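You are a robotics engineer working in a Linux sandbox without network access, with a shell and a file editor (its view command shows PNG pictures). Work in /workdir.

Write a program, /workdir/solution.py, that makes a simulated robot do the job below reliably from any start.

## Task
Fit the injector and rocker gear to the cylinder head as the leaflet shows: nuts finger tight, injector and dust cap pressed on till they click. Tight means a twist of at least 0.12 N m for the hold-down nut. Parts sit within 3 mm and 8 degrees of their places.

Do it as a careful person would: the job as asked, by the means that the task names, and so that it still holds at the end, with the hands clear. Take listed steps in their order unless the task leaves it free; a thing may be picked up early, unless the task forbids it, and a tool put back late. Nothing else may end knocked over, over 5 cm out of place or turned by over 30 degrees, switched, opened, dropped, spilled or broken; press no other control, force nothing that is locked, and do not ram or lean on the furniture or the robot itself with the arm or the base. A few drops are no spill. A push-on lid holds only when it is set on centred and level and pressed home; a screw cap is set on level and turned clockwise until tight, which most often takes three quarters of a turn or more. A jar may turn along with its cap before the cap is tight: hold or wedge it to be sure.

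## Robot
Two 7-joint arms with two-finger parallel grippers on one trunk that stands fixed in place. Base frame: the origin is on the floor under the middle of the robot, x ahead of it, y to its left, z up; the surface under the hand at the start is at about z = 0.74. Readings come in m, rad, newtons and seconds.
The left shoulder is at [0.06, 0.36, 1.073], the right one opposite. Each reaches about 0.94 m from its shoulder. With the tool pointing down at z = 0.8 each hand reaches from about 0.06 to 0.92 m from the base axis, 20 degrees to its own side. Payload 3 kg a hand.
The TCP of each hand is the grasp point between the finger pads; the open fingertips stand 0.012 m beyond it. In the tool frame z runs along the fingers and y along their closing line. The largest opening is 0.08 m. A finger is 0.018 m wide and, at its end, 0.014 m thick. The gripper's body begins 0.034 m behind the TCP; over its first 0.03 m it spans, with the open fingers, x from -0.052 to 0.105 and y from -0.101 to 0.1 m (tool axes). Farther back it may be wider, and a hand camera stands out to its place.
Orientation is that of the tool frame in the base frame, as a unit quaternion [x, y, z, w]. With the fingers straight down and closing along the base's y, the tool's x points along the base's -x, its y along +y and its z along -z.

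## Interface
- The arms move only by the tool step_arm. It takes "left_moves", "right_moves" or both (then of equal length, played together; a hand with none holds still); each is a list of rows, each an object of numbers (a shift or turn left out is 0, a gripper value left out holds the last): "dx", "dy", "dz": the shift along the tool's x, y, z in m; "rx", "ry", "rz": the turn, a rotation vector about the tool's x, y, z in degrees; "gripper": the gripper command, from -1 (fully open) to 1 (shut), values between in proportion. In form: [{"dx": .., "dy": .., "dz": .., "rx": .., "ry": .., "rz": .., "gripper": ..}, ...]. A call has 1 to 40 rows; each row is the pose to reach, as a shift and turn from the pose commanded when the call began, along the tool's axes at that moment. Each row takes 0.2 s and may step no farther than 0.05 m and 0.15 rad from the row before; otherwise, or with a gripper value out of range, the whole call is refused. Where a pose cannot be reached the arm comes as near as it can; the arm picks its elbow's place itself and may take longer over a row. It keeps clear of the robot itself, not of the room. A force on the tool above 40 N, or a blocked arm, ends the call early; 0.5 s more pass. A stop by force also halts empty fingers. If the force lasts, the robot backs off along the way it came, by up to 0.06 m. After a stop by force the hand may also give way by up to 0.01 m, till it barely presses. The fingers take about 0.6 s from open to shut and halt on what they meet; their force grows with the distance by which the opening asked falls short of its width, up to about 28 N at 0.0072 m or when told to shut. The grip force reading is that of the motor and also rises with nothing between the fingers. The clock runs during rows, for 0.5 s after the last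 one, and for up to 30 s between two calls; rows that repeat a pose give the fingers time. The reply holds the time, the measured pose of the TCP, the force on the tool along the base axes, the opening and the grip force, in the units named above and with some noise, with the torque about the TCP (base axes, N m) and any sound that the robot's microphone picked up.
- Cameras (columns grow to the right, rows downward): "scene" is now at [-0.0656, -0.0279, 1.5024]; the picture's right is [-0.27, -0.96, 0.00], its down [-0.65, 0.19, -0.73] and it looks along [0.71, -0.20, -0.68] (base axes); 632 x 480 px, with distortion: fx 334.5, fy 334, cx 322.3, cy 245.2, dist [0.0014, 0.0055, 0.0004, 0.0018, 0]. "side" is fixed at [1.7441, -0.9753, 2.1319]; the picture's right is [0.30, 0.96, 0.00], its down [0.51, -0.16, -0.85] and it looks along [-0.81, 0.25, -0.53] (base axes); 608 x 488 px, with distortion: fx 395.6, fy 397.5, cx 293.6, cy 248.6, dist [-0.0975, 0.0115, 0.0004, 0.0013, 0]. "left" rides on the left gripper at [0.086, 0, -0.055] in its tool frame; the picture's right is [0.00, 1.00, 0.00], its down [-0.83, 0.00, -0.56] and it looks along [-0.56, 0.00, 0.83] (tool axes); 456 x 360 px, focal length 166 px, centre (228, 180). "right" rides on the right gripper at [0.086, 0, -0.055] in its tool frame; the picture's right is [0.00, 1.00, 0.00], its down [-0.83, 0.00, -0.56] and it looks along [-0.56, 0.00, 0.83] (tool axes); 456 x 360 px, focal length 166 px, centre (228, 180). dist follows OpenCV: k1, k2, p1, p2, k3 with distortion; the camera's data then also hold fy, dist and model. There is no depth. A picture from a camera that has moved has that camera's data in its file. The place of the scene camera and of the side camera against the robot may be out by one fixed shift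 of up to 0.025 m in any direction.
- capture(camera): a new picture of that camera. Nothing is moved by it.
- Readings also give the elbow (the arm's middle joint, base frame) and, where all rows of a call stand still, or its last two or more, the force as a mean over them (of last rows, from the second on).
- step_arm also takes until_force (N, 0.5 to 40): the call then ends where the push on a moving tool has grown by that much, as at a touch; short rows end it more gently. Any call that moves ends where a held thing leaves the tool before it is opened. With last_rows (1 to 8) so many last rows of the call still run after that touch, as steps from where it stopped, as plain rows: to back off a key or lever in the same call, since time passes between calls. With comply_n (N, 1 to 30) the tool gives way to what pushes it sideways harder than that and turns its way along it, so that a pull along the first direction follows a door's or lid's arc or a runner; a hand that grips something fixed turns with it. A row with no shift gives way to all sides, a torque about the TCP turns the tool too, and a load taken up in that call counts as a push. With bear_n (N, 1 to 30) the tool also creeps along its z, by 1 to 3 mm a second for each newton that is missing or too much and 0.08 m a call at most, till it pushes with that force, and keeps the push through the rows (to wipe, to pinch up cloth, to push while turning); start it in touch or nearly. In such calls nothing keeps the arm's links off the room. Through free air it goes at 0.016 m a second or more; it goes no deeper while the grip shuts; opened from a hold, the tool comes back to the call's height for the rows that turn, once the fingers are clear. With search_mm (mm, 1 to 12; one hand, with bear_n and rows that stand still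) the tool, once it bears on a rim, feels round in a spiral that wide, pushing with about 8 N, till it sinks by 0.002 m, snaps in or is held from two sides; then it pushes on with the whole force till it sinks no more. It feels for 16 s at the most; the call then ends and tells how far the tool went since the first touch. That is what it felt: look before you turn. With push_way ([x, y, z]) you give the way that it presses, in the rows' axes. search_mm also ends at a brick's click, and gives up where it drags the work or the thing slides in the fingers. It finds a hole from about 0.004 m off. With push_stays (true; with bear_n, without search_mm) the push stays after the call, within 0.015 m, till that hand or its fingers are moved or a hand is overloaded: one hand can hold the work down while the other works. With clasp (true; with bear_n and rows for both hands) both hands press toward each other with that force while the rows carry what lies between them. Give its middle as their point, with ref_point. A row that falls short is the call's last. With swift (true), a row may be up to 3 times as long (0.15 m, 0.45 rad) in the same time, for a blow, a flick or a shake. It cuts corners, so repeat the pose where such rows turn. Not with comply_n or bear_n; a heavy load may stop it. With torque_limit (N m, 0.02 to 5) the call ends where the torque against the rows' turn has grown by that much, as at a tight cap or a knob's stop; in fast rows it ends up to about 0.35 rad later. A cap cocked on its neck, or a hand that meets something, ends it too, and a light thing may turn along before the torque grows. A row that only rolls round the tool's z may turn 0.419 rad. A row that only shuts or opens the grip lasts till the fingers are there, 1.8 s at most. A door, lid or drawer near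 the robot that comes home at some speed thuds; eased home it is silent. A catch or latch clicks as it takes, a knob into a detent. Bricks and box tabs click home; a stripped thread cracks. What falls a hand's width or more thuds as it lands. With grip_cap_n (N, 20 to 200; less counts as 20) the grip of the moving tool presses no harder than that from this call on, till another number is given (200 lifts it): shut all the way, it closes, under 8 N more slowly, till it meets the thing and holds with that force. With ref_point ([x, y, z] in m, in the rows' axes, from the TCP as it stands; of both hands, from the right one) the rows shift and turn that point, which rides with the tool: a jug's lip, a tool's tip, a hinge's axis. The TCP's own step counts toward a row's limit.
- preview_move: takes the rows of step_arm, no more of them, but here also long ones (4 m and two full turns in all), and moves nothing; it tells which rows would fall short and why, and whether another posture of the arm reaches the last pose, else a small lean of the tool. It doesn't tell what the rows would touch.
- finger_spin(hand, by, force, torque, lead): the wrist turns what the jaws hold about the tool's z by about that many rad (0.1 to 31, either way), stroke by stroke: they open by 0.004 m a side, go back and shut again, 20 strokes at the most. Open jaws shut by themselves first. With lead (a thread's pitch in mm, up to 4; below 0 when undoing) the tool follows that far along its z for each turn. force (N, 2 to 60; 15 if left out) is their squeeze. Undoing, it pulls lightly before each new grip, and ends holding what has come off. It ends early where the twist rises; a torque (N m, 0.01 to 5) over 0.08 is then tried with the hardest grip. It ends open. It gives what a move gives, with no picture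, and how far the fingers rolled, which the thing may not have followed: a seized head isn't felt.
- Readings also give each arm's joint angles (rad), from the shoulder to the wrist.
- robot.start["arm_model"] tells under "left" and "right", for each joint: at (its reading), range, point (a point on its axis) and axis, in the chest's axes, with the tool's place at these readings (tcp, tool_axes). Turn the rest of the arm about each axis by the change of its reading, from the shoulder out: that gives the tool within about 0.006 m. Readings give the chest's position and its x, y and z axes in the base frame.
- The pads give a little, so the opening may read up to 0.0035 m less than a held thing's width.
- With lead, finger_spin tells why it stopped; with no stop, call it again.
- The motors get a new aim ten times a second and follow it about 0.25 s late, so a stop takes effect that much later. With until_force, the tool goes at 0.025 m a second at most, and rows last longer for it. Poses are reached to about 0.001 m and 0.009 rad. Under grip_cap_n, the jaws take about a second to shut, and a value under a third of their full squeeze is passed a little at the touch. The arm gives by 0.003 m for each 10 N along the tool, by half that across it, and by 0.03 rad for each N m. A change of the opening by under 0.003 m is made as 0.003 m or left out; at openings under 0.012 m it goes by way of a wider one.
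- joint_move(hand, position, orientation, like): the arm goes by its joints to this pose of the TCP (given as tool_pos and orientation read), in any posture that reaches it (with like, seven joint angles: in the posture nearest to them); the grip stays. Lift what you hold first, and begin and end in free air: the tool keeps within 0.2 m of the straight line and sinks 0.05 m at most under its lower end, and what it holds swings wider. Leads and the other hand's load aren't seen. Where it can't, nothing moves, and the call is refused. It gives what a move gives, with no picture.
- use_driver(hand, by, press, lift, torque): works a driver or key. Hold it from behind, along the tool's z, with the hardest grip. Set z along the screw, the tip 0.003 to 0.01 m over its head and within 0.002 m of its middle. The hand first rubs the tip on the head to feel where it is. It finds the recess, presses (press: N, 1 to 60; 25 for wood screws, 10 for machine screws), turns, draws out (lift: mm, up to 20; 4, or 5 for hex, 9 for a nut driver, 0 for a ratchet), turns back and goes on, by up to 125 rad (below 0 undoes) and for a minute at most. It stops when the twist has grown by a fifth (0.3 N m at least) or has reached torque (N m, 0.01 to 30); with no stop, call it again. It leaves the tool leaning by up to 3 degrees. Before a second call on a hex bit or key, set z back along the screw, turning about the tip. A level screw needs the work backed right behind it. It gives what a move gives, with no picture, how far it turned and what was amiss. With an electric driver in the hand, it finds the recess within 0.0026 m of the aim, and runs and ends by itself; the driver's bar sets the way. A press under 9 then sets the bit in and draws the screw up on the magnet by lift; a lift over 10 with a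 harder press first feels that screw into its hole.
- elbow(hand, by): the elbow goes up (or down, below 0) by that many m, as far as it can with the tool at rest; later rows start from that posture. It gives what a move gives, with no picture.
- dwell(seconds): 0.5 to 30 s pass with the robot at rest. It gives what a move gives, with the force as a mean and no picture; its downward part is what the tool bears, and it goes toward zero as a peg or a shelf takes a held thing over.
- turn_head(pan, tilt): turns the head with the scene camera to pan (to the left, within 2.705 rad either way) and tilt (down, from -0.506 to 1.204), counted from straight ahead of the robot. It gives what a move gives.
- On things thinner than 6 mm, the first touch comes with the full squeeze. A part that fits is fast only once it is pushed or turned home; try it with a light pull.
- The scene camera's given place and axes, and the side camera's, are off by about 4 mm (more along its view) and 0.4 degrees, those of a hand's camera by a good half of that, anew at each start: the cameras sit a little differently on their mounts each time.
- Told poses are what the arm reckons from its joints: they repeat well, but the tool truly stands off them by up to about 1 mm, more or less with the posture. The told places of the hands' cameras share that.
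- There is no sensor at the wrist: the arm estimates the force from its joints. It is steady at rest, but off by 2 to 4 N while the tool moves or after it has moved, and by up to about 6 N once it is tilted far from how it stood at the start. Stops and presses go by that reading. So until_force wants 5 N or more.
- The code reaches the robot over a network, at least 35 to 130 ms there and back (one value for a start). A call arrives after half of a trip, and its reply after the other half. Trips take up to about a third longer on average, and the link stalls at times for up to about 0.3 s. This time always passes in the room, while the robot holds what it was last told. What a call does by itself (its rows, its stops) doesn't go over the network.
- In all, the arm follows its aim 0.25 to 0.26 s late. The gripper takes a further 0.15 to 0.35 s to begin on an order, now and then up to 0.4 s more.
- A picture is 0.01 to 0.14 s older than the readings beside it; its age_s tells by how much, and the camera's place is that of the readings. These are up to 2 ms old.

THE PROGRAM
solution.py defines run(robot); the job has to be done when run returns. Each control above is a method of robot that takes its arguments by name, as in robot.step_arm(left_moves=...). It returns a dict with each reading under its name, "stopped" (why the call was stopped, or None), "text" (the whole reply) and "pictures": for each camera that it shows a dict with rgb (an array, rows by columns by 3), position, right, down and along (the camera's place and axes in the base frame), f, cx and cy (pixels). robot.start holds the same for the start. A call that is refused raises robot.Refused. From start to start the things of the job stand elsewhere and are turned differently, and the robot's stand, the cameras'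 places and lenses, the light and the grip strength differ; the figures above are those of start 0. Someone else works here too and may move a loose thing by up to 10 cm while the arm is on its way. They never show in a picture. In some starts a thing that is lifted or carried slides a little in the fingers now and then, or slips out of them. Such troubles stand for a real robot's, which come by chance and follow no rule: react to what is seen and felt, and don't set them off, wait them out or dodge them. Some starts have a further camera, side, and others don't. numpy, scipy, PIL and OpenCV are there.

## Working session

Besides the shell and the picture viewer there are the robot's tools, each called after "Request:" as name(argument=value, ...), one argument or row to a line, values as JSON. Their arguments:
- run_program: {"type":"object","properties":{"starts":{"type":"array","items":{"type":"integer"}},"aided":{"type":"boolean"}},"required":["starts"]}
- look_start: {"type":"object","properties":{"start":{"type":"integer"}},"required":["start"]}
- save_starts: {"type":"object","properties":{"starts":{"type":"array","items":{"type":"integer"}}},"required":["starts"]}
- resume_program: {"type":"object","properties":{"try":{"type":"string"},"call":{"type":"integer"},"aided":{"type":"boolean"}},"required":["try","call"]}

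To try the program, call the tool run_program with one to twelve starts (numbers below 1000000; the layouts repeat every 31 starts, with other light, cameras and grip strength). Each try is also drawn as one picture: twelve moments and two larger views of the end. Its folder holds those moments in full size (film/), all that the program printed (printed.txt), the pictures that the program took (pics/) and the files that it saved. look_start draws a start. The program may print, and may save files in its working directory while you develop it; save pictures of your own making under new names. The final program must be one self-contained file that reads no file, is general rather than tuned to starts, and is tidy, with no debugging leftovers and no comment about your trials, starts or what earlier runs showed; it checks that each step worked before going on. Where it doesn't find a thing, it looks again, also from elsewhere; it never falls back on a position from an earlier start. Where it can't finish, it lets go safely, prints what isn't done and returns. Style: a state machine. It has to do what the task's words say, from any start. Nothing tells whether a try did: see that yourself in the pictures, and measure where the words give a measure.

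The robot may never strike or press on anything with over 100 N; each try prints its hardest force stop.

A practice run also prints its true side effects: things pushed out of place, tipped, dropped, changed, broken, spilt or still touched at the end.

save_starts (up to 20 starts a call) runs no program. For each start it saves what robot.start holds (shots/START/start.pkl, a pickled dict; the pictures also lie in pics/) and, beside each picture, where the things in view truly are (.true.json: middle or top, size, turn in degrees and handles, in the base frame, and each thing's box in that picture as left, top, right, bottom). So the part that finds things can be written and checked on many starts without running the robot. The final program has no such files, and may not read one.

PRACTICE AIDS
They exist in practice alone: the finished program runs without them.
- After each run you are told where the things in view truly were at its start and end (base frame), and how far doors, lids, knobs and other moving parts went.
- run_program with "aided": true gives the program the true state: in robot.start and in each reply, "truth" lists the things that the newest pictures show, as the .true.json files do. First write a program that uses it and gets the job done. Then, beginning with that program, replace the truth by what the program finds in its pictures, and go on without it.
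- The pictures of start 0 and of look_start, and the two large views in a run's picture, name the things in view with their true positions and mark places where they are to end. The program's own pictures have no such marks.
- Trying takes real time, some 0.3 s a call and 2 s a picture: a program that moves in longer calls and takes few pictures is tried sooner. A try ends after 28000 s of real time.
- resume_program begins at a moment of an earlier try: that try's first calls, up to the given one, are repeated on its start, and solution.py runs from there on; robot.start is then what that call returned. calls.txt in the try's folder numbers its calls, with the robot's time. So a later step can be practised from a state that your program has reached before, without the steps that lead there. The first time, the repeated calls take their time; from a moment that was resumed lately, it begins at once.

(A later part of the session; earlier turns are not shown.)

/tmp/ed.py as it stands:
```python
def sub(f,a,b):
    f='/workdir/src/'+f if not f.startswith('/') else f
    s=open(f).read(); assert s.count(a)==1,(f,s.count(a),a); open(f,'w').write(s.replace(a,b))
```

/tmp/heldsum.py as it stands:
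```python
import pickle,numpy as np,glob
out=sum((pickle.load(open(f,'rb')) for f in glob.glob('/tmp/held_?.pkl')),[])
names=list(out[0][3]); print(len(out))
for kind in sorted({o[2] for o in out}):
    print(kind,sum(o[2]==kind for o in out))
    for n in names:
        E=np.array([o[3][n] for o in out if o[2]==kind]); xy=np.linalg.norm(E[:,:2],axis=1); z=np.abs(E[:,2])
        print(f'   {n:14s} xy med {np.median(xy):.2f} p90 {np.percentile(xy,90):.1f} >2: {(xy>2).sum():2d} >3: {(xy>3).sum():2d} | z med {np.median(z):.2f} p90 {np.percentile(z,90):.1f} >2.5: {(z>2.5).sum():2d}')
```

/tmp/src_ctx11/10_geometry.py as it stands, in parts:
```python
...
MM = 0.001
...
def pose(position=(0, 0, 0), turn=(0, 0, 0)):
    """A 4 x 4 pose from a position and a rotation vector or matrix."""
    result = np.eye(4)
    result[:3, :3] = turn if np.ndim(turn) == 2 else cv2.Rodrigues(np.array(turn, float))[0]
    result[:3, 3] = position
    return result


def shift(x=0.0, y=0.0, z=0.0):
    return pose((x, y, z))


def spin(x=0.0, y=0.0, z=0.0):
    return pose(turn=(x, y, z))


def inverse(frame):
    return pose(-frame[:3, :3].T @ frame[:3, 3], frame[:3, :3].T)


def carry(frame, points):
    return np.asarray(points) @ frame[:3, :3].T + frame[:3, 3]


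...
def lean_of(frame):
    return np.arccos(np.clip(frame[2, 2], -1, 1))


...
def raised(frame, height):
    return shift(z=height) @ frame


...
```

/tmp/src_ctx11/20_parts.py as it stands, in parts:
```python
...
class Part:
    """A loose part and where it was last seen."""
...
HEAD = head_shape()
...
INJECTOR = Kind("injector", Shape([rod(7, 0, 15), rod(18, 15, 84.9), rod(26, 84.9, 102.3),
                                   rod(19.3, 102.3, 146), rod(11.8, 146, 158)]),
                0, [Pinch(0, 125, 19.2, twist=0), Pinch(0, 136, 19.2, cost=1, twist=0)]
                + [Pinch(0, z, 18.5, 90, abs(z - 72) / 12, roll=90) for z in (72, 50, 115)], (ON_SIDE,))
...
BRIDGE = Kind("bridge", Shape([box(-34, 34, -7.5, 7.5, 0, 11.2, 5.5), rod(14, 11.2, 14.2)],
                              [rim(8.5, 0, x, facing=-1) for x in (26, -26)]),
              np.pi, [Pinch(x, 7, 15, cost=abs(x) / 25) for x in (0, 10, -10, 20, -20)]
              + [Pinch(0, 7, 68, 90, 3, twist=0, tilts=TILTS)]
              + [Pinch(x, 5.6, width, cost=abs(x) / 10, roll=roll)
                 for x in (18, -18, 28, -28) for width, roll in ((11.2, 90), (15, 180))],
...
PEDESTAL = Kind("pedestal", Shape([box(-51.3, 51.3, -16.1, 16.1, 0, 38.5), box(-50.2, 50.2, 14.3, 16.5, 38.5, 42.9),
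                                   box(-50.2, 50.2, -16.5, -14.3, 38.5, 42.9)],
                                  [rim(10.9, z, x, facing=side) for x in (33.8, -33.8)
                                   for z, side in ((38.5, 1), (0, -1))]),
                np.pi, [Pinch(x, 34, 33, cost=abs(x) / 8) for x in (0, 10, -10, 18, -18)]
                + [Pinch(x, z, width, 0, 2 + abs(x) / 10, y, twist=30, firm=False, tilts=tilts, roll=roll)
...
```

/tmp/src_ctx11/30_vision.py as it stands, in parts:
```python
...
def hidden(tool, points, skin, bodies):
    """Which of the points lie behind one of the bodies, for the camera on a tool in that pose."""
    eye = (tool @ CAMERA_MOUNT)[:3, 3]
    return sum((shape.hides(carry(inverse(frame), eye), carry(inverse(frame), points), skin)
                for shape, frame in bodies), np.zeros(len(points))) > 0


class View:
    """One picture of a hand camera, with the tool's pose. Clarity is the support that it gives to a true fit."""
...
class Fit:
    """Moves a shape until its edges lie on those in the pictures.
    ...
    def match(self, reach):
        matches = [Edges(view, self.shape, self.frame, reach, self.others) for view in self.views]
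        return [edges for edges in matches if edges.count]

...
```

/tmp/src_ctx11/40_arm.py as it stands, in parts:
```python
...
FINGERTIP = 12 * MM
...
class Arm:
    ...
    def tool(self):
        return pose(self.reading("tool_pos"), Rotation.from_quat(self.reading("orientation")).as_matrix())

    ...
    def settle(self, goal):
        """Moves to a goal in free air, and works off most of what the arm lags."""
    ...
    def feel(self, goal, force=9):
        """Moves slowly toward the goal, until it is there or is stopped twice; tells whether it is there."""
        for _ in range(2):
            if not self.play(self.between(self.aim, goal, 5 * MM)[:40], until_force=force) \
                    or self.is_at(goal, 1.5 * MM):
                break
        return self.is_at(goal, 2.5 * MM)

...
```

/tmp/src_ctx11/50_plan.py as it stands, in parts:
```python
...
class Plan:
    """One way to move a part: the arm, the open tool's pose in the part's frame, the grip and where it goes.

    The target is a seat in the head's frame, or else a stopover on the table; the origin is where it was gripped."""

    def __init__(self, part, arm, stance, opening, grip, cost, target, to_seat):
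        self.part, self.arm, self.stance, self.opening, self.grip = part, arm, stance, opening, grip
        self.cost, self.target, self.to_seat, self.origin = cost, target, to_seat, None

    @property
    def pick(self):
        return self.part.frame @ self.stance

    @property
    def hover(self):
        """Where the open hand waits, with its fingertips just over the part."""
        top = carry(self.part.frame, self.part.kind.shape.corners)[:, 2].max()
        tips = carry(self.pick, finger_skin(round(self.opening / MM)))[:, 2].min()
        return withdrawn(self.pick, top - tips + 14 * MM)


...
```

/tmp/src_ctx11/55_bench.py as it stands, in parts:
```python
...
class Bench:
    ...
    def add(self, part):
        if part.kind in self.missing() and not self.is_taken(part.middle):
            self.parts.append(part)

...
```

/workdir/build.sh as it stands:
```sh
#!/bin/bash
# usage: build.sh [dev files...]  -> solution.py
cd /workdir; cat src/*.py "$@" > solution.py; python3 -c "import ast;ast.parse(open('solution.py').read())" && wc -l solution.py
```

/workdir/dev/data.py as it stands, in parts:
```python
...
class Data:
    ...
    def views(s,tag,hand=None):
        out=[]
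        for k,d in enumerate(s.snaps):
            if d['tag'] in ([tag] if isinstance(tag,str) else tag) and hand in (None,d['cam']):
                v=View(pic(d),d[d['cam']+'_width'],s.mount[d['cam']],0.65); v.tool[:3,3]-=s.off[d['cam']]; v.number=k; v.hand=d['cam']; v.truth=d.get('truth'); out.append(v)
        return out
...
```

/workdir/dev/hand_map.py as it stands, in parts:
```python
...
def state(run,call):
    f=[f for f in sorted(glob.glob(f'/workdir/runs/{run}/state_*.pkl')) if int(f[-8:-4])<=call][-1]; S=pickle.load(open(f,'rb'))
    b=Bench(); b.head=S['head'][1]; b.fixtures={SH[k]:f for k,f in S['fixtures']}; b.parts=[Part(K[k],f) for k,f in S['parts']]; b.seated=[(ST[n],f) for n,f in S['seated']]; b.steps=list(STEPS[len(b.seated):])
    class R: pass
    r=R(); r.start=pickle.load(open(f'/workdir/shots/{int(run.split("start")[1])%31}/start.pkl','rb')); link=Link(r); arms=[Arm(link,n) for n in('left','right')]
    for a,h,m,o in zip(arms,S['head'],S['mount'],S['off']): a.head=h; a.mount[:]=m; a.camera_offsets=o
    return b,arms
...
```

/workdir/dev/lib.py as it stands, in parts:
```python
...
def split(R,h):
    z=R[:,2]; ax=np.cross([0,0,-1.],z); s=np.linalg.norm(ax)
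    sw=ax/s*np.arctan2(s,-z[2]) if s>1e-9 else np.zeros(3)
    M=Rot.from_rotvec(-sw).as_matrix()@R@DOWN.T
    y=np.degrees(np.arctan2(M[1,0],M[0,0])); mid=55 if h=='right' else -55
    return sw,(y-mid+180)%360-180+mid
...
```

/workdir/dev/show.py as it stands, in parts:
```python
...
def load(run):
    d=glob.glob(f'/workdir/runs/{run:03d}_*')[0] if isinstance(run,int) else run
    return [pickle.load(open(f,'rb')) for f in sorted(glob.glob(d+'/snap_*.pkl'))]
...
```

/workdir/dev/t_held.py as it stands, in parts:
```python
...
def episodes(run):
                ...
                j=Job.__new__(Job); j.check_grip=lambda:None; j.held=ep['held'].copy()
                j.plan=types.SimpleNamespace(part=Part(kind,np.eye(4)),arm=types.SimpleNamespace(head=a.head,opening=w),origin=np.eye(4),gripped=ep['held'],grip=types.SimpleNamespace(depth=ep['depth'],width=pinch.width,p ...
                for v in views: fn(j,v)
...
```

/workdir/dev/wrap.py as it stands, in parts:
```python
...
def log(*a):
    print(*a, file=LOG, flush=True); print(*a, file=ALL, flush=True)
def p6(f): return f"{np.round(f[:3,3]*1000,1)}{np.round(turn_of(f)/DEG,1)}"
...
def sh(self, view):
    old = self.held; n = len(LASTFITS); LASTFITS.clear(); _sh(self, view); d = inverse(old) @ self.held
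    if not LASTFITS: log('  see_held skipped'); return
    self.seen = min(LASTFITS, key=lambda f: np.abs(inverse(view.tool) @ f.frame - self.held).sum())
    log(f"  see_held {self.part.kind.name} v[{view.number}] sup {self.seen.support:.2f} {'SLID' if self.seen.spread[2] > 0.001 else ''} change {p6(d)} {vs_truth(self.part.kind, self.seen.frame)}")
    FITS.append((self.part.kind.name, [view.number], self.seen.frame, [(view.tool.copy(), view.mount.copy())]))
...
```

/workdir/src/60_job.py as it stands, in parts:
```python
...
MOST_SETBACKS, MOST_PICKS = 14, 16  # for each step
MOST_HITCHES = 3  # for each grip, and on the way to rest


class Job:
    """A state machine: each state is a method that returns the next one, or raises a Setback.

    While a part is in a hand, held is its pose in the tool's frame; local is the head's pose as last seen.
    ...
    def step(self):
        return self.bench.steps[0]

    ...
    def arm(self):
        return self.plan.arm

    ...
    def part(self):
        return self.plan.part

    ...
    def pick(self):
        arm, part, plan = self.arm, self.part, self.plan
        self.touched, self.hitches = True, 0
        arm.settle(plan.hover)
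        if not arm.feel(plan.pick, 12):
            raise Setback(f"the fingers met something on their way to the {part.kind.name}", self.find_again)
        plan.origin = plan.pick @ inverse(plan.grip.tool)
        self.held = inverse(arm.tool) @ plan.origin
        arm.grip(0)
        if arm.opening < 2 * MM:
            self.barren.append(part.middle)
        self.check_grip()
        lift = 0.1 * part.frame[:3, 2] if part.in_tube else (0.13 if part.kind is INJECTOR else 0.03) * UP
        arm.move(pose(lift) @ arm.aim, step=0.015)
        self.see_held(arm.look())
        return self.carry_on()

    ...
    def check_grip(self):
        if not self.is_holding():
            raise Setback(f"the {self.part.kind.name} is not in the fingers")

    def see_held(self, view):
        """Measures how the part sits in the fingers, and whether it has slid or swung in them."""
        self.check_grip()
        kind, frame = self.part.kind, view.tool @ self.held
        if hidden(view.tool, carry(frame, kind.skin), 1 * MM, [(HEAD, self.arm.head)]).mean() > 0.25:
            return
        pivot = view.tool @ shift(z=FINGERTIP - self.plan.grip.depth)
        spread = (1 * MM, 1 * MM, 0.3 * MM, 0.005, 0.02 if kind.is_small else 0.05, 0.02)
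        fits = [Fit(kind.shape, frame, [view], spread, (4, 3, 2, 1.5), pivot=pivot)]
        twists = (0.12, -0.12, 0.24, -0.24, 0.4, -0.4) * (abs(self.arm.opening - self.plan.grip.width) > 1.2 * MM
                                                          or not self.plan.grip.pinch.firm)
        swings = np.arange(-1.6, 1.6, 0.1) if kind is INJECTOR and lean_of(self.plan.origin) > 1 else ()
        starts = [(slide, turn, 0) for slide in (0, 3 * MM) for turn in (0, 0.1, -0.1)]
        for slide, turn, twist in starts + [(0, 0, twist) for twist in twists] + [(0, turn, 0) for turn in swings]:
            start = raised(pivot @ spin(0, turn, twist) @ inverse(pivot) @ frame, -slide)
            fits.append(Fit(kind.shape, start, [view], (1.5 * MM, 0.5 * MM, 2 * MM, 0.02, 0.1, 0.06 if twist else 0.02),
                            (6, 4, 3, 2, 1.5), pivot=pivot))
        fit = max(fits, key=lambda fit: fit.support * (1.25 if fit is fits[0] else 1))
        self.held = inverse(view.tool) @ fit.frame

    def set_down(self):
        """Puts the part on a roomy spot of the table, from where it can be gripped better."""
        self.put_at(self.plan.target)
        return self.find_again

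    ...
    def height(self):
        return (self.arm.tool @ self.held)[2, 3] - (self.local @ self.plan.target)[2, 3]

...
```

```bash
cd /workdir && cat > /tmp/e3.py <<'E'
exec(open('/tmp/ed.py').read())
s=open('/workdir/src/60_job.py').read()
a=s.index('    def see_held(self, view):'); b=s.index('    def set_down(self):')
sub('60_job.py',s[a:b],'''    def see_held(self, view):
        """Measures how the part sits in the fingers: much as before, unless it has clearly slid or turned in them."""
        self.check_grip()
        kind, grip, frame = self.part.kind, self.plan.grip, view.tool @ self.held
        if hidden(view.tool, carry(frame, kind.skin), 1 * MM, [(HEAD, self.arm.head)]).mean() > 0.25:
            return
        pivot = view.tool @ shift(z=FINGERTIP - grip.depth) @ spin(y=np.arctan2(-view.tool[2, 0], -view.tool[2, 2]))

        def moved(slide=0.0, swing=0.0, twist=0.0):
            return raised(pivot @ spin(0, swing, twist) @ inverse(pivot) @ frame, -slide)
        guesses = [(1.25, STILL, frame), (1.25, STILL, view.tool @ self.plan.gripped), (0.9, SHIFTED, frame)]
        guesses += [(1, SLID, moved(slide, swing)) for slide in (0, 3 * MM) for swing in (0, 0.1, -0.1)]
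        if abs(self.arm.opening - grip.width) > 1.2 * MM or not grip.pinch.firm:
            guesses += [(1, TURNED, moved(twist=twist)) for twist in (0, 0.12, -0.12, 0.24, -0.24, 0.4, -0.4)]
        if kind is INJECTOR and lean_of(self.plan.origin) > 1:
            guesses += [(1, TURNED, moved(swing=swing)) for swing in np.arange(-1.6, 1.6, 0.1)]
        fits = [(odds, Fit(kind.shape, start, [view], spread, (6, 4, 3, 2, 1.5)[spread is STILL:], pivot=pivot))
                for odds, spread, start in guesses]
        self.held = inverse(view.tool) @ max(fits, key=lambda option: option[0] * option[1].support)[1].frame

''')
sub('60_job.py','''MOST_HITCHES = 3  # for each grip, and on the way to rest
''','''MOST_HITCHES = 3  # for each grip, and on the way to rest
STILL = (0.25 * MM, 0.4 * MM, 0.3 * MM, 0.005, 0.03, 0.02)  # the ways in which a part moves in the fingers
SLID = (0.25 * MM, 0.5 * MM, 2 * MM, 0.02, 0.1, 0.02)
SHIFTED = (2 * MM, 0.5 * MM, 0.5 * MM, 0.02, 0.1, 0.02)
TURNED = (1.5 * MM, 0.5 * MM, 2 * MM, 0.02, 0.1, 0.06)
''')
sub('60_job.py','''        self.held = inverse(arm.tool) @ plan.origin
''','''        self.held = plan.gripped = inverse(arm.tool) @ plan.origin
''')
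sub('50_plan.py','''    The target is a seat in the head's frame, or else a stopover on the table; the origin is where it was gripped."""
''','''    The target is a seat in the head's frame, or else a stopover on the table. Origin and gripped are the part's
    poses on the table and in the tool's frame as the fingers shut."""
''')
sub('50_plan.py','''        self.cost, self.target, self.to_seat, self.origin = cost, target, to_seat, None
''','''        self.cost, self.target, self.to_seat = cost, target, to_seat
        self.origin = self.gripped = None
''')
E
python3 /tmp/e3.py; grep -n "def swing" -A3 src/10_geometry.py; cat > /tmp/var.py <<'E'
V['none']=lambda j,v:None
V['new']=Job.see_held
E
python3 - <<'E'
s=open('/workdir/dev/t_held.py').read().replace("origin=np.eye(4),","origin=views[0].tool@ep['held'],")
open('/workdir/dev/t_held.py','w').write(s)
E
export OMP_NUM_THREADS=1; (timeout 560 python3 dev/t_held.py 0/2 /tmp/var.py & timeout 560 python3 dev/t_held.py 1/2 /tmp/var.py; wait) 2>&1 | tail; python3 /tmp/heldsum.py
```

```text
50:def swing(start, end):
51-    """The shortest rotation vector that takes one unit vector to another."""
52-    axis = np.cross(start, end)
53-    size = np.linalg.norm(axis)
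677
bridge 138
   none           xy med 0.72 p90 1.2 >2:  3 >3:  0 | z med 0.38 p90 1.0 >2.5:  2
   new            xy med 0.71 p90 1.3 >2:  4 >3:  0 | z med 0.54 p90 1.4 >2.5:  0
clamp 76
   none           xy med 0.65 p90 1.3 >2:  4 >3:  1 | z med 0.51 p90 2.8 >2.5:  9
   new            xy med 0.56 p90 1.2 >2:  1 >3:  0 | z med 0.36 p90 0.9 >2.5:  1
dust cap 47
   none           xy med 0.70 p90 1.4 >2:  1 >3:  0 | z med 0.51 p90 1.2 >2.5:  1
   new            xy med 0.89 p90 1.9 >2:  4 >3:  0 | z med 0.46 p90 1.1 >2.5:  1
injector 62
   none           xy med 0.77 p90 19.9 >2: 12 >3: 11 | z med 0.70 p90 3.0 >2.5:  8
   new            xy med 0.72 p90 2.7 >2:  7 >3:  3 | z med 0.57 p90 1.2 >2.5:  1
long rocker 58
   none           xy med 0.71 p90 1.4 >2:  4 >3:  2 | z med 0.63 p90 2.7 >2.5:  9
   new            xy med 0.82 p90 1.6 >2:  4 >3:  1 | z med 0.51 p90 1.2 >2.5:  0
nut 181
   none           xy med 0.67 p90 1.3 >2:  2 >3:  0 | z med 0.40 p90 1.3 >2.5:  4
   new            xy med 0.60 p90 1.2 >2:  1 >3:  0 | z med 0.34 p90 0.9 >2.5:  0
pedestal 59
   none           xy med 0.85 p90 1.7 >2:  4 >3:  0 | z med 0.46 p90 1.8 >2.5:  4
   new            xy med 0.79 p90 1.5 >2:  4 >3:  0 | z med 0.45 p90 1.0 >2.5:  0
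short rocker 56
   none           xy med 0.72 p90 1.1 >2:  0 >3:  0 | z med 0.45 p90 1.7 >2.5:  4
   new            xy med 0.63 p90 1.0 >2:  0 >3:  0 | z med 0.45 p90 1.1 >2.5:  0
```

```bash
cd /workdir && cat > /tmp/e4.py <<'E'
exec(open('/tmp/ed.py').read())
sub('60_job.py','''        def moved(slide=0.0, swing=0.0, twist=0.0):
            return raised(pivot @ spin(0, swing, twist) @ inverse(pivot) @ frame, -slide)
''','''        def moved(slide=0.0, sway=0.0, twist=0.0):
            return raised(pivot @ spin(0, sway, twist) @ inverse(pivot) @ frame, -slide)

''')
sub('60_job.py','''moved(slide, swing)) for slide in (0, 3 * MM) for swing in (0, 0.1, -0.1)]''','''moved(slide, sway)) for slide in (0, 3 * MM) for sway in (0, 0.1, -0.1)]''')
sub('60_job.py','''moved(swing=swing)) for swing in''','''moved(sway=sway)) for sway in''')
sub('60_job.py','''        fits = [(odds, Fit(kind.shape, start, [view], spread, (6, 4, 3, 2, 1.5)[spread is STILL:], pivot=pivot))
                for odds, spread, start in guesses]
        self.held = inverse(view.tool) @ max(fits, key=lambda option: option[0] * option[1].support)[1].frame
''','''        fits = [(odds, Fit(kind.shape, start, [view], spread, (4 if spread is STILL else 6, 4, 3, 2, 1.5), pivot=pivot))
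                for odds, spread, start in guesses]
        _, fit = max(fits, key=lambda option: option[0] * option[1].support)
        self.held = inverse(view.tool) @ fit.frame
''')
E
python3 /tmp/e4.py; awk 'length>120' src/*.py
cat > /tmp/t304.py <<'E'
import sys; sys.argv=['x']; __name__='m'
exec(open('/workdir/dev/t_held.py').read())
run='033_start304'
for ep in episodes(run):
    if ep['kind'] is not BRIDGE: continue
    b,arms=state(run,ep['call']); j=Job.__new__(Job); j.check_grip=lambda:None; j.held=ep['held'].copy()
    for k,(tool,mount) in ep['views']:
        d=pickle.load(open(f'/workdir/runs/{run}/snap_{k:03d}.pkl','rb')); a=arms[d['cam']=='right']
        v=View(pic(d),d[d['cam']+'_width'],mount,0.65); v.tool=tool
        j.plan=types.SimpleNamespace(part=Part(BRIDGE,np.eye(4)),arm=types.SimpleNamespace(head=a.head,opening=0.0148),origin=np.eye(4),gripped=ep['held'],grip=types.SimpleNamespace(depth=ep['depth'],width=0.015,pinch=BRIDGE.pinches[0]))
        j.see_held(v); print(k,p6(inverse(ep['held'])@j.held))
E
python3 /tmp/t304.py
cat > dev/misseat.py <<'E'

# ======================= dev only: seats bridges wrongly on purpose, and ends after them
DONE = set()
_insert = Job.insert
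def insert(self):
    if self.step.kind is BRIDGE and self.step.name not in DONE:
        DONE.add(self.step.name); rng = np.random.default_rng(NCALL[0])
        off = np.array([rng.choice([-1, 1]) * rng.uniform(2, 4.5), rng.uniform(-1, 1), 0]) * MM
        log('  MISSEAT', off * 1000)
        self.arm.settle(pose(off) @ self.arm.aim); self.arm.feel(raised(self.arm.aim, -self.height() - 2 * MM)); log('  h', self.height() * 1000)
        return self.release
    return _insert(self)
Job.insert = insert
_choose = Job.choose
def choose(self):
    if self.bench.steps and self.step.kind is PEDESTAL: return self.finish
    return _choose(self)
Job.choose = choose
E
sed -i "s/'SLID' if self.seen.spread\[2\] > 0.001 else ''/'SLID' if self.seen.spread[2] > 0.0004 else ''/" dev/wrap.py; ./build.sh dev/wrap.py dev/misseat.py; python3 -c "print([(s,s%31) for s in (343,374,405,335,336,337,338,339)])"
```

```text
74 [ 0.1 -0.4  0.1][ 0.  -0.4  1.1]
75 [ 0.3 -0.6  0.4][-0.  -1.4  0.9]
76 [ 0.3 -0.7  0.7][ 0.  -0.2  0.7]
77 [ 0.4 -0.7  0.9][ 0.  -0.2  0.6]
81 [-0.1  0.3 -0.4][ 0.  -0.8 -0.7]
82 [-0.1  0.5 -0.4][ 0.1 -1.2 -0.8]
83 [-0.2  0.6 -0.3][ 0.1 -1.2 -0.8]
2289 solution.py
[(343, 2), (374, 2), (405, 2), (335, 25), (336, 26), (337, 27), (338, 28), (339, 29)]
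```

Request:
run_program(
  starts=[343,374,405,304,337,338],
  aided=true,
)

```text
start 343: the program ran to its end; ended at 980 s after 529 calls; force stops 1, the hardest at 40 N; side effects: none; picture: runs/034_start343/film.png
truly, at the start (base frame, m): injector clamp middle [0.505, 0.044, 0.746], turned -69.0 degrees; valve bridge middle [0.905, -0.168, 0.747], turned -154.0 degrees; long rocker arm middle [0.486, -0.262, 0.754], turned -33.0 degrees; valve bridge middle [0.71, -0.428, 0.755], turned -112.0 degrees; short rocker arm middle [0.737, -0.279, 0.763], turned -109.0 degrees; rocker pedestal middle [0.633, -0.377, 0.769], turned -90.0 degrees; new injector middle [0.74, 0.245, 0.831], turned -90.0 degrees; dust cap middle [0.678, 0.352, 0.748], turned -44.0 degrees; hold-down nut middle [0.816, 0.188, 0.747], turned -163.0 degrees; hold-down nut middle [0.608, 0.165, 0.754], turned -38.0 degrees; hold-down nut middle [0.812, 0.096, 0.747], turned 42.0 degrees; head kit board middle [0.69, 0.19, 0.788], turned -90.0 degrees; head kit board middle [0.695, -0.325, 0.749], turned -90.0 degrees
truly, at the end (base frame, m): injector clamp middle [0.66, -0.06, 0.888], turned -90.0 degrees; valve bridge middle [0.702, -0.094, 0.9], turned -90.0 degrees; long rocker arm middle [0.486, -0.262, 0.754], turned -33.0 degrees; valve bridge middle [0.678, -0.026, 0.9], turned -90.0 degrees; short rocker arm middle [0.737, -0.279, 0.763], turned -109.0 degrees; rocker pedestal middle [0.633, -0.377, 0.769], turned -90.0 degrees; new injector middle [0.69, -0.06, 0.859], turned -74.0 degrees; dust cap middle [0.678, 0.352, 0.748], turned -44.0 degrees; hold-down nut middle [0.624, -0.06, 0.9], turned -167.0 degrees; hold-down nut middle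 [0.614, 0.078, 0.747], turned -11.0 degrees; hold-down nut middle [0.812, 0.096, 0.747], turned 42.0 degrees
Setback: the left arm did not get there (stopped in row 5 (left hand): the held thing left the tool; the commanded pose is now the measured one).
Setback: the left arm did not get there (stopped in row 5 (left hand): the held thing left the tool; the commanded pose is now the measured one).
Setback: the bridge does not lie as it did.
Setback: the right bridge does not sit right.
Not done: pedestal, long rocker, short rocker, left rocker nut, right rocker nut, dust cap

start 374: the program ran to its end; ended at 893 s after 467 calls; force stops 1, the hardest at 40 N; side effects: none; picture: runs/034_start374/film.png
truly, at the start (base frame, m): injector clamp middle [0.505, 0.044, 0.746], turned -69.0 degrees; valve bridge middle [0.905, -0.168, 0.747], turned -154.0 degrees; long rocker arm middle [0.486, -0.262, 0.754], turned -32.0 degrees; valve bridge middle [0.71, -0.428, 0.755], turned -112.0 degrees; short rocker arm middle [0.737, -0.279, 0.763], turned -109.0 degrees; rocker pedestal middle [0.633, -0.377, 0.769], turned -90.0 degrees; new injector middle [0.74, 0.245, 0.831], turned -90.0 degrees; dust cap middle [0.678, 0.352, 0.748], turned -44.0 degrees; hold-down nut middle [0.816, 0.188, 0.747], turned -163.0 degrees; hold-down nut middle [0.608, 0.165, 0.754], turned -38.0 degrees; hold-down nut middle [0.812, 0.096, 0.747], turned 42.0 degrees; head kit board middle [0.69, 0.19, 0.788], turned -90.0 degrees
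truly, at the end (base frame, m): injector clamp middle [0.66, -0.06, 0.888], turned -90.0 degrees; valve bridge middle [0.702, -0.093, 0.9], turned -90.0 degrees; long rocker arm middle [0.486, -0.262, 0.754], turned -32.0 degrees; valve bridge middle [0.677, -0.026, 0.9], turned -91.0 degrees; short rocker arm middle [0.737, -0.279, 0.763], turned -109.0 degrees; rocker pedestal middle [0.633, -0.377, 0.769], turned -90.0 degrees; new injector middle [0.69, -0.06, 0.859], turned -75.0 degrees; dust cap middle [0.678, 0.352, 0.748], turned -44.0 degrees; hold-down nut middle [0.624, -0.06, 0.9], turned 12.0 degrees; hold-down nut middle [0.812, 0.096, 0.747], turned 42.0 degrees
Setback: the left bridge does not sit right.
Not done: pedestal, long rocker, short rocker, left rocker nut, right rocker nut, dust cap

start 405: the program ran to its end; ended at 889 s after 468 calls; force stops 0; side effects: none; picture: runs/034_start405/film.png
truly, at the start (base frame, m): injector clamp middle [0.505, 0.044, 0.746], turned -69.0 degrees; valve bridge middle [0.905, -0.168, 0.747], turned -154.0 degrees; long rocker arm middle [0.486, -0.262, 0.754], turned -32.0 degrees; valve bridge middle [0.71, -0.428, 0.755], turned -112.0 degrees; short rocker arm middle [0.737, -0.279, 0.763], turned -109.0 degrees; rocker pedestal middle [0.633, -0.377, 0.769], turned -90.0 degrees; new injector middle [0.74, 0.245, 0.831], turned -90.0 degrees; dust cap middle [0.678, 0.352, 0.748], turned -44.0 degrees; hold-down nut middle [0.816, 0.188, 0.747], turned -163.0 degrees; hold-down nut middle [0.608, 0.165, 0.754], turned -38.0 degrees; hold-down nut middle [0.812, 0.096, 0.747], turned 42.0 degrees; head kit board middle [0.695, -0.325, 0.749], turned -90.0 degrees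; head kit board middle [0.69, 0.19, 0.788], turned -90.0 degrees
truly, at the end (base frame, m): injector clamp middle [0.66, -0.06, 0.888], turned -90.0 degrees; valve bridge middle [0.702, -0.093, 0.9], turned -90.0 degrees; long rocker arm middle [0.486, -0.262, 0.754], turned -32.0 degrees; valve bridge middle [0.678, -0.025, 0.9], turned -91.0 degrees; short rocker arm middle [0.737, -0.279, 0.763], turned -109.0 degrees; rocker pedestal middle [0.633, -0.377, 0.769], turned -90.0 degrees; new injector middle [0.69, -0.06, 0.859], turned -74.0 degrees; dust cap middle [0.678, 0.352, 0.748], turned -44.0 degrees; hold-down nut middle [0.624, -0.06, 0.9], turned -50.0 degrees
Setback: the left bridge does not sit right.
Setback: the bridge does not lie as it did.
Setback: the right bridge does not sit right.
Not done: pedestal, long rocker, short rocker, left rocker nut, right rocker nut, dust cap

start 304: the program ran to its end; ended at 840 s after 426 calls; force stops 1, the hardest at 40 N; side effects: none; picture: runs/034_start304/film.png
truly, at the start (base frame, m): injector clamp middle [0.641, 0.121, 0.754], turned 149.0 degrees; valve bridge middle [0.731, -0.284, 0.755], turned -100.0 degrees; long rocker arm middle [0.811, -0.386, 0.76], turned 77.0 degrees; valve bridge middle [0.547, -0.325, 0.747], turned -3.0 degrees; short rocker arm middle [0.865, -0.48, 0.755], turned 63.0 degrees; rocker pedestal middle [0.621, -0.484, 0.769], turned 15.0 degrees; new injector middle [0.74, 0.226, 0.831], turned -95.0 degrees; dust cap middle [0.723, 0.076, 0.755], turned 146.0 degrees; hold-down nut middle [0.491, 0.004, 0.747], turned 144.0 degrees; hold-down nut middle [0.442, -0.006, 0.747], turned 104.0 degrees; hold-down nut middle [0.724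, 0.268, 0.754], turned 121.0 degrees; head kit board middle [0.686, 0.175, 0.788], turned -95.0 degrees; leaflet middle [0.935, 0.229, 0.873], turned -94.0 degrees
truly, at the end (base frame, m): injector clamp middle [0.609, -0.111, 0.888], turned -90.0 degrees; valve bridge middle [0.653, -0.144, 0.9], turned -90.0 degrees; long rocker arm middle [0.811, -0.386, 0.76], turned 77.0 degrees; valve bridge middle [0.627, -0.076, 0.9], turned -91.0 degrees; short rocker arm middle [0.865, -0.48, 0.755], turned 63.0 degrees; rocker pedestal middle [0.621, -0.484, 0.769], turned 15.0 degrees; new injector middle [0.64, -0.11, 0.859], turned -135.0 degrees; dust cap middle [0.723, 0.076, 0.756], turned 146.0 degrees; hold-down nut middle [0.491, 0.004, 0.747], turned 144.0 degrees; hold-down nut middle [0.574, -0.11, 0.9], turned 13.0 degrees; hold-down nut middle [0.724, 0.268, 0.754], turned 121.0 degrees
Setback: the left bridge does not sit right.
Not done: pedestal, long rocker, short rocker, left rocker nut, right rocker nut, dust cap

start 337: the program ran to its end; ended at 958 s after 468 calls; force stops 0; side effects: none; picture: runs/034_start337/film.png
truly, at the start (base frame, m): injector clamp middle [0.678, 0.226, 0.754], turned -147.0 degrees; valve bridge middle [0.551, -0.025, 0.747], turned -51.0 degrees; long rocker arm middle [0.435, -0.146, 0.754], turned -12.0 degrees; valve bridge middle [0.885, -0.185, 0.747], turned 114.0 degrees; short rocker arm middle [0.749, -0.323, 0.763], turned -118.0 degrees; rocker pedestal middle [0.626, -0.337, 0.769], turned 75.0 degrees; new injector middle [0.706, 0.367, 0.831], turned -76.0 degrees; dust cap middle [0.82, 0.404, 0.748], turned 82.0 degrees; hold-down nut middle [0.667, 0.321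, 0.754], turned 92.0 degrees; hold-down nut middle [0.565, 0.053, 0.747], turned 13.0 degrees; hold-down nut middle [0.749, 0.211, 0.751], turned -35.0 degrees; head kit board middle [0.695, -0.225, 0.749], turned -90.0 degrees; head kit board middle [0.671, 0.301, 0.788], turned -76.0 degrees
truly, at the end (base frame, m): injector clamp middle [0.66, 0.04, 0.888], turned -90.0 degrees; valve bridge middle [0.678, 0.074, 0.9], turned -91.0 degrees; long rocker arm middle [0.435, -0.146, 0.754], turned -12.0 degrees; valve bridge middle [0.701, 0.006, 0.9], turned -90.0 degrees; short rocker arm middle [0.749, -0.323, 0.763], turned -118.0 degrees; rocker pedestal middle [0.626, -0.337, 0.769], turned 75.0 degrees; new injector middle [0.69, 0.04, 0.859], turned -105.0 degrees; hold-down nut middle [0.624, 0.04, 0.9], turned -165.0 degrees; hold-down nut middle [0.565, 0.053, 0.747], turned 13.0 degrees; hold-down nut middle [0.749, 0.211, 0.751], turned -35.0 degrees
Setback: the left bridge does not sit right.
Not done: pedestal, long rocker, short rocker, left rocker nut, right rocker nut, dust cap

start 338: the program ran to its end; ended at 707 s after 353 calls; force stops 0; side effects: none; picture: runs/034_start338/film.png
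truly, at the start (base frame, m): injector clamp middle [0.523, 0.181, 0.746], turned -80.0 degrees; valve bridge middle [0.739, -0.532, 0.747], turned -124.0 degrees; long rocker arm middle [0.641, -0.275, 0.76], turned -147.0 degrees; valve bridge middle [0.81, -0.355, 0.755], turned 100.0 degrees; short rocker arm middle [0.555, -0.125, 0.755], turned -167.0 degrees; rocker pedestal middle [0.552, -0.473, 0.761], turned -31.0 degrees; new injector middle [0.756, 0.22, 0.831], turned -89.0 degrees; dust cap middle [0.605, 0.321, 0.748], turned 54.0 degrees; hold-down nut middle [0.718, 0.15, 0.754], turned 50.0 degrees; hold-down nut middle [0.544, 0.031, 0.747], turned -177.0 degrees; hold-down nut middle [0.62, 0.174, 0.754], turned -125.0 degrees; head kit board middle [0.707, 0.165, 0.788], turned -89.0 degrees; head kit board middle [0.721, -0.32, 0.749], turned -91.0 degrees; leaflet middle [0.944, 0.236, 0.873], turned -82.0 degrees
truly, at the end (base frame, m): injector clamp middle [0.659, -0.06, 0.888], turned -90.0 degrees; valve bridge middle [0.702, -0.094, 0.9], turned -90.0 degrees; long rocker arm middle [0.641, -0.275, 0.76], turned -147.0 degrees; valve bridge middle [0.678, -0.026, 0.9], turned 90.0 degrees; short rocker arm middle [0.555, -0.125, 0.755], turned -167.0 degrees; rocker pedestal middle [0.552, -0.473, 0.761], turned -31.0 degrees; new injector middle [0.69, -0.06, 0.859], turned -105.0 degrees; dust cap middle [0.605, 0.321, 0.748], turned 54.0 degrees; hold-down nut middle [0.718, 0.15, 0.754], turned 51.0 degrees; hold-down nut middle [0.544, 0.031, 0.747], turned -177.0 degrees; hold-down nut middle [0.624, -0.06, 0.9], turned -111.0 degrees
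Setback: the left bridge does not sit right.
Not done: pedestal, long rocker, short rocker, left rocker nut, right rocker nut, dust cap
```

```bash
cd /workdir && for r in runs/034_*; do echo $r; grep -E "MISSEAT|^  h |check cert.*bridge|EXC" $r/log.txt | sed -E 's/moved .* lean/lean/' | cut -c1-170; done; python3 /tmp/strokes.py | tail -3
```

```text
runs/034_start304
  MISSEAT [-4.1  0.1  0. ]
  h 6.267519864940563
  check cert 0.92 right True off [-0.1  0.5  2.7][-0.  -1.1  0.1] bridge v[85] sup 0.57 lean 1 err [ 3.3  0.7 -2.8] true tilt 0 yaw -91.0
  check cert 0.89 right False off [-3.6  0.3  5.3][ 0.3 -0.2 -0.4] bridge v[85, 86, 87] sup 0.55 lean 0 err [ 0.2  0.5 -0.4] true tilt 0 yaw -91.0
  EXC Setback('the left bridge does not sit right')
  check cert 0.96 right True off [0.1 0.1 0.3][-0.  -0.5  0.4] bridge v[93] sup 0.57 lean 1 err [ 0.5  0.3 -0.5] true tilt 0 yaw -91.0
  check cert 0.82 right True off [-0.  -0.2  0.6][ 0.1 -0.6 -0.5] bridge v[93, 94, 95] sup 0.50 lean 1 err [ 0.5  0.1 -0.2] true tilt 0 yaw -91.0
  MISSEAT [2.2 1.  0. ]
  h 0.4164017859381586
  check cert 0.87 right True off [0.3 0.3 0.6][-0.3 -0.1  1.2] bridge v[101] sup 0.51 lean 0 err [-1.   0.5  0.1] true tilt 0 yaw -90.0
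  check cert 0.80 right True off [0.4 0.1 0.4][ 0.2 -0.3  0.5] bridge v[101, 102, 103] sup 0.51 lean 0 err [-0.8  0.4 -0.2] true tilt 0 yaw -90.0
runs/034_start337
  MISSEAT [-3.   0.6  0. ]
  h 5.978087998407267
  check cert 0.99 right True off [-0.1  0.8  2.8][-0.5 -1.5 -0.7] bridge v[91] sup 0.52 lean 2 err [ 2.5 -0.  -2.6] true tilt 0 yaw -91.0
  check cert 0.78 right False off [-3.3  0.6  5.6][ 0.  -0.2 -0.8] bridge v[91, 92, 93] sup 0.42 lean 0 err [-0.7 -0.2  0.2] true tilt 0 yaw -91.0
  EXC Setback('the left bridge does not sit right')
  check cert 0.83 right True off [0.2 0.2 1. ][-0.  -0.1  0.2] bridge v[99] sup 0.58 lean 0 err [-0.1  1.2  1.1] true tilt 0 yaw -91.0
  check cert 0.83 right True off [0.6 0.2 0.9][ 0.1 -0.2 -0.5] bridge v[99, 100, 101] sup 0.64 lean 0 err [0.6 1.2 0.6] true tilt 0 yaw -91.0
  MISSEAT [-2.1  0.8  0. ]
  h 0.4819491251719654
  check cert 0.85 right True off [-0.2  0.4 -0.2][-0.4 -0.7 -0.2] bridge v[113] sup 0.59 lean 1 err [ 1.1  1.5 -0.1] true tilt 0 yaw -90.0
  check cert 0.78 right True off [-0.5  0.5  0.6][ 0.4 -0.1  0.2] bridge v[113, 114, 115] sup 0.56 lean 1 err [0.8 1.3 0.6] true tilt 0 yaw -90.0
runs/034_start338
  MISSEAT [-3.2  0.6  0. ]
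  h 5.836482214707894
  check cert 0.96 right True off [-0.1  0.2  3.2][ 0.1 -1.3 -1. ] bridge v[63] sup 0.68 lean 1 err [ 2.3  0.1 -2.7] true tilt 0 yaw 89.0
  check cert 0.92 right False off [-3.1  0.2  5.5][ 0.2 -0.  -1.3] bridge v[63, 64, 65] sup 0.65 lean 0 err [-0.2 -0.2 -0.7] true tilt 0 yaw 89.0
  EXC Setback('the left bridge does not sit right')
  check cert 0.98 right True off [ 0.1 -0.2  0.3][ 0.2 -0.4 -0.1] bridge v[71] sup 0.65 lean 0 err [ 0.4 -0.   0.2] true tilt 0 yaw 90.0
  check cert 0.91 right True off [-0.1 -0.4  0.8][-0.6 -0.4 -0.6] bridge v[71, 72, 73] sup 0.62 lean 1 err [ 0.1 -0.2  0.7] true tilt 0 yaw 90.0
  MISSEAT [ 3.  -0.9  0. ]
  h 4.501712711917905
  check cert 0.90 right True off [-0.1  0.2 -0.4][-0.3 -0.6 -0.3] bridge v[79] sup 0.62 lean 1 err [-0.2  0.2 -1.1] true tilt 0 yaw -90.0
  check cert 0.88 right True off [-0.1  0.   0.3][-0.2 -0.6 -0.2] bridge v[79, 80, 81] sup 0.63 lean 1 err [-0.3 -0.1 -0.7] true tilt 0 yaw -90.0
runs/034_start343
  EXC Setback('the left arm did not get there (stopped in row 5 (left hand): the held thing left the tool; the commanded pose is now the measured one)')
  EXC Setback('the left arm did not get there (stopped in row 5 (left hand): the held thing left the tool; the commanded pose is now the measured one)')
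  MISSEAT [-2.4 -0.8  0. ]
  h 4.728361130389769
  check cert 0.98 right True off [0.1 0.2 0.5][-0.3 -0.5 -0.4] bridge v[103] sup 0.70 lean 1 err [ 1.1 -0.4  1.1] true tilt 0 yaw -90.0
  check cert 0.91 right True off [-0.2  0.2  0.9][-0.1 -0.3  0.1] bridge v[103, 104, 105] sup 0.67 lean 0 err [ 1.1 -0.1  1.3] true tilt 0 yaw -90.0
  EXC Setback('the bridge does not lie as it did')
  MISSEAT [-3.7 -0.8  0. ]
  h 4.647628187627095
  check cert 0.78 right False off [-3.7 -0.5  5.2][ 0.7  0.1 -0.9] bridge v[115] sup 0.57 lean 1 err [ 1.4 -0.3  0.5] true tilt 0 yaw -90.0
  check cert 0.70 right False off [-2.9 -0.4  5.4][ 0.8 -0.9 -0.3] bridge v[115, 116, 117] sup 0.58 lean 1 err [2.2 0.  0.8] true tilt 0 yaw -90.0
  EXC Setback('the right bridge does not sit right')
  check cert 0.92 right True off [0.1 0.  0.5][-0.3 -0.3 -0.4] bridge v[123] sup 0.64 lean 0 err [ 1.3 -0.7  1.2] true tilt 0 yaw -90.0
  check cert 0.83 right True off [0.2 0.3 0.5][ 1.  -0.1 -0.3] bridge v[123, 124, 125] sup 0.63 lean 1 err [ 1.4 -0.4  1.1] true tilt 0 yaw -90.0
runs/034_start374
  MISSEAT [ 3.6 -0.6  0. ]
  h 5.905247165925109
  check cert 0.99 right False off [ 4.  -0.2  5.1][ 0.3 -0.4  0.8] bridge v[91] sup 0.54 lean 1 err [ 0.4 -0.8  0.2] true tilt 0 yaw -90.0
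  check cert 0.96 right False off [ 3.8 -0.4  5.2][ 1.1 -0.2 -0. ] bridge v[91, 92, 93] sup 0.55 lean 1 err [ 0.2 -1.1  0.3] true tilt 0 yaw -90.0
  EXC Setback('the left bridge does not sit right')
  check cert 0.96 right True off [ 0.  -0.1  0.1][ 0.  -0.5 -0.2] bridge v[99] sup 0.53 lean 1 err [ 1.3 -0.7  0.1] true tilt 0 yaw -91.0
  check cert 0.89 right True off [-0.3 -0.1  0.1][ 0.5 -0.1 -0.3] bridge v[99, 100, 101] sup 0.51 lean 1 err [ 1.1 -0.6  0.2] true tilt 0 yaw -91.0
  MISSEAT [2.4 1.  0. ]
  h 4.925170256747213
  check cert 0.80 right True off [0.2 0.4 0.7][-0.4 -0.2 -0.1] bridge v[108] sup 0.45 lean 0 err [ 0.7 -0.8  0.9] true tilt 0 yaw -90.0
  check cert 0.74 right True off [0.4 0.5 0.2][ 0.4 -0.4  0.3] bridge v[108, 109, 110] sup 0.46 lean 1 err [ 1.  -0.9  0.3] true tilt 0 yaw -90.0
runs/034_start405
  MISSEAT [-2.9  0.3  0. ]
  h 5.829719597658434
  check cert 0.92 right True off [-0.1  0.2  3. ][ 0.  -1.3 -0.8] bridge v[73] sup 0.64 lean 1 err [ 2.5  0.2 -3. ] true tilt 0 yaw -91.0
  check cert 0.93 right False off [-3.2  0.1  5.5][ 0.1  0.1 -1. ] bridge v[73, 74, 75] sup 0.67 lean 0 err [-0.5  0.  -0.6] true tilt 0 yaw -91.0
  EXC Setback('the left bridge does not sit right')
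  check cert 0.94 right True off [0.1 0.2 0.3][-0.3 -0.4 -0.9] bridge v[81] sup 0.64 lean 1 err [-0.2 -0.7 -0.5] true tilt 0 yaw -91.0
  check cert 0.91 right True off [-0.1  0.3  0.5][-0.2 -0.2 -0.5] bridge v[81, 82, 83] sup 0.64 lean 0 err [-0.4 -0.6 -0.4] true tilt 0 yaw -91.0
  EXC Setback('the bridge does not lie as it did')
  MISSEAT [ 3.2 -0.5  0. ]
  h 4.894360559066779
  check cert 0.81 right False off [ 3.8 -0.3  4.7][ 0.4 -0.6 -0.3] bridge v[93] sup 0.57 lean 1 err [ 0.9 -0.4 -0.9] true tilt 0 yaw -90.0
  check cert 0.86 right False off [ 3.4 -0.4  5.6][ 0.2 -0.6  0.2] bridge v[93, 94, 95] sup 0.63 lean 1 err [ 0.4 -0.4 -0.2] true tilt 0 yaw -90.0
  EXC Setback('the right bridge does not sit right')
  check cert 0.90 right True off [0.1 0.5 0. ][-0.6 -0.3 -0.3] bridge v[101] sup 0.61 lean 1 err [ 0.2 -0.4 -0.5] true tilt 0 yaw -90.0
  check cert 0.86 right True off [0.1 0.4 0.4][-0.5 -0.2 -0. ] bridge v[101, 102, 103] sup 0.63 lean 0 err [ 0.1 -0.6 -0.4] true tilt 0 yaw -90.0
034_start343 L 2 bri a85 p26 s2 r-6 | bri a50 p15 s8 r-5 | bri a74 p21 s4 r-2
034_start374 L 2 bri a86 p33 s0 r5 | bri a61 p23 s7 r-1 | bri a89 p31 s1 r-2 | bri a41 p14 s10 r-4
034_start405 L 2 bri a85 p24 s2 r-6 | bri a52 p14 s7 r-3 | bri a80 p23 s3 r-3
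```

```bash
cd /workdir && ./build.sh dev/wrap.py && rm -rf /tmp/src_ctx11b && cp -r src /tmp/src_ctx11b && cat > /tmp/verdict.py <<'E'
# verdict from the last check lines is not truth; this only lists setbacks per run
import sys,glob,re
for f in sorted(glob.glob(f'/workdir/runs/{sys.argv[1]}*/log.txt')):
    L=open(f).read().split('\n'); step=''
    out=[]
    for l in L:
        m=re.match(r'== (\w+) \[(.*?)\]',l)
        if m: st,step=m[1],m[2]
        if 'EXC' in l: out.append(f'{step}/{st}: '+re.sub(r".*Setback\('|'\)|the commanded.*",'',l)[:70])
    print(f.split('/')[-2],[l for l in L if l.startswith('==')][-1].split('#')[1][:32],*('\n     '+o for o in out))
E
df -h /workdir | tail -1; du -sh runs
```

```text
2271 solution.py
/dev/vda        252G   17G   66G  20% /
15G	runs
```

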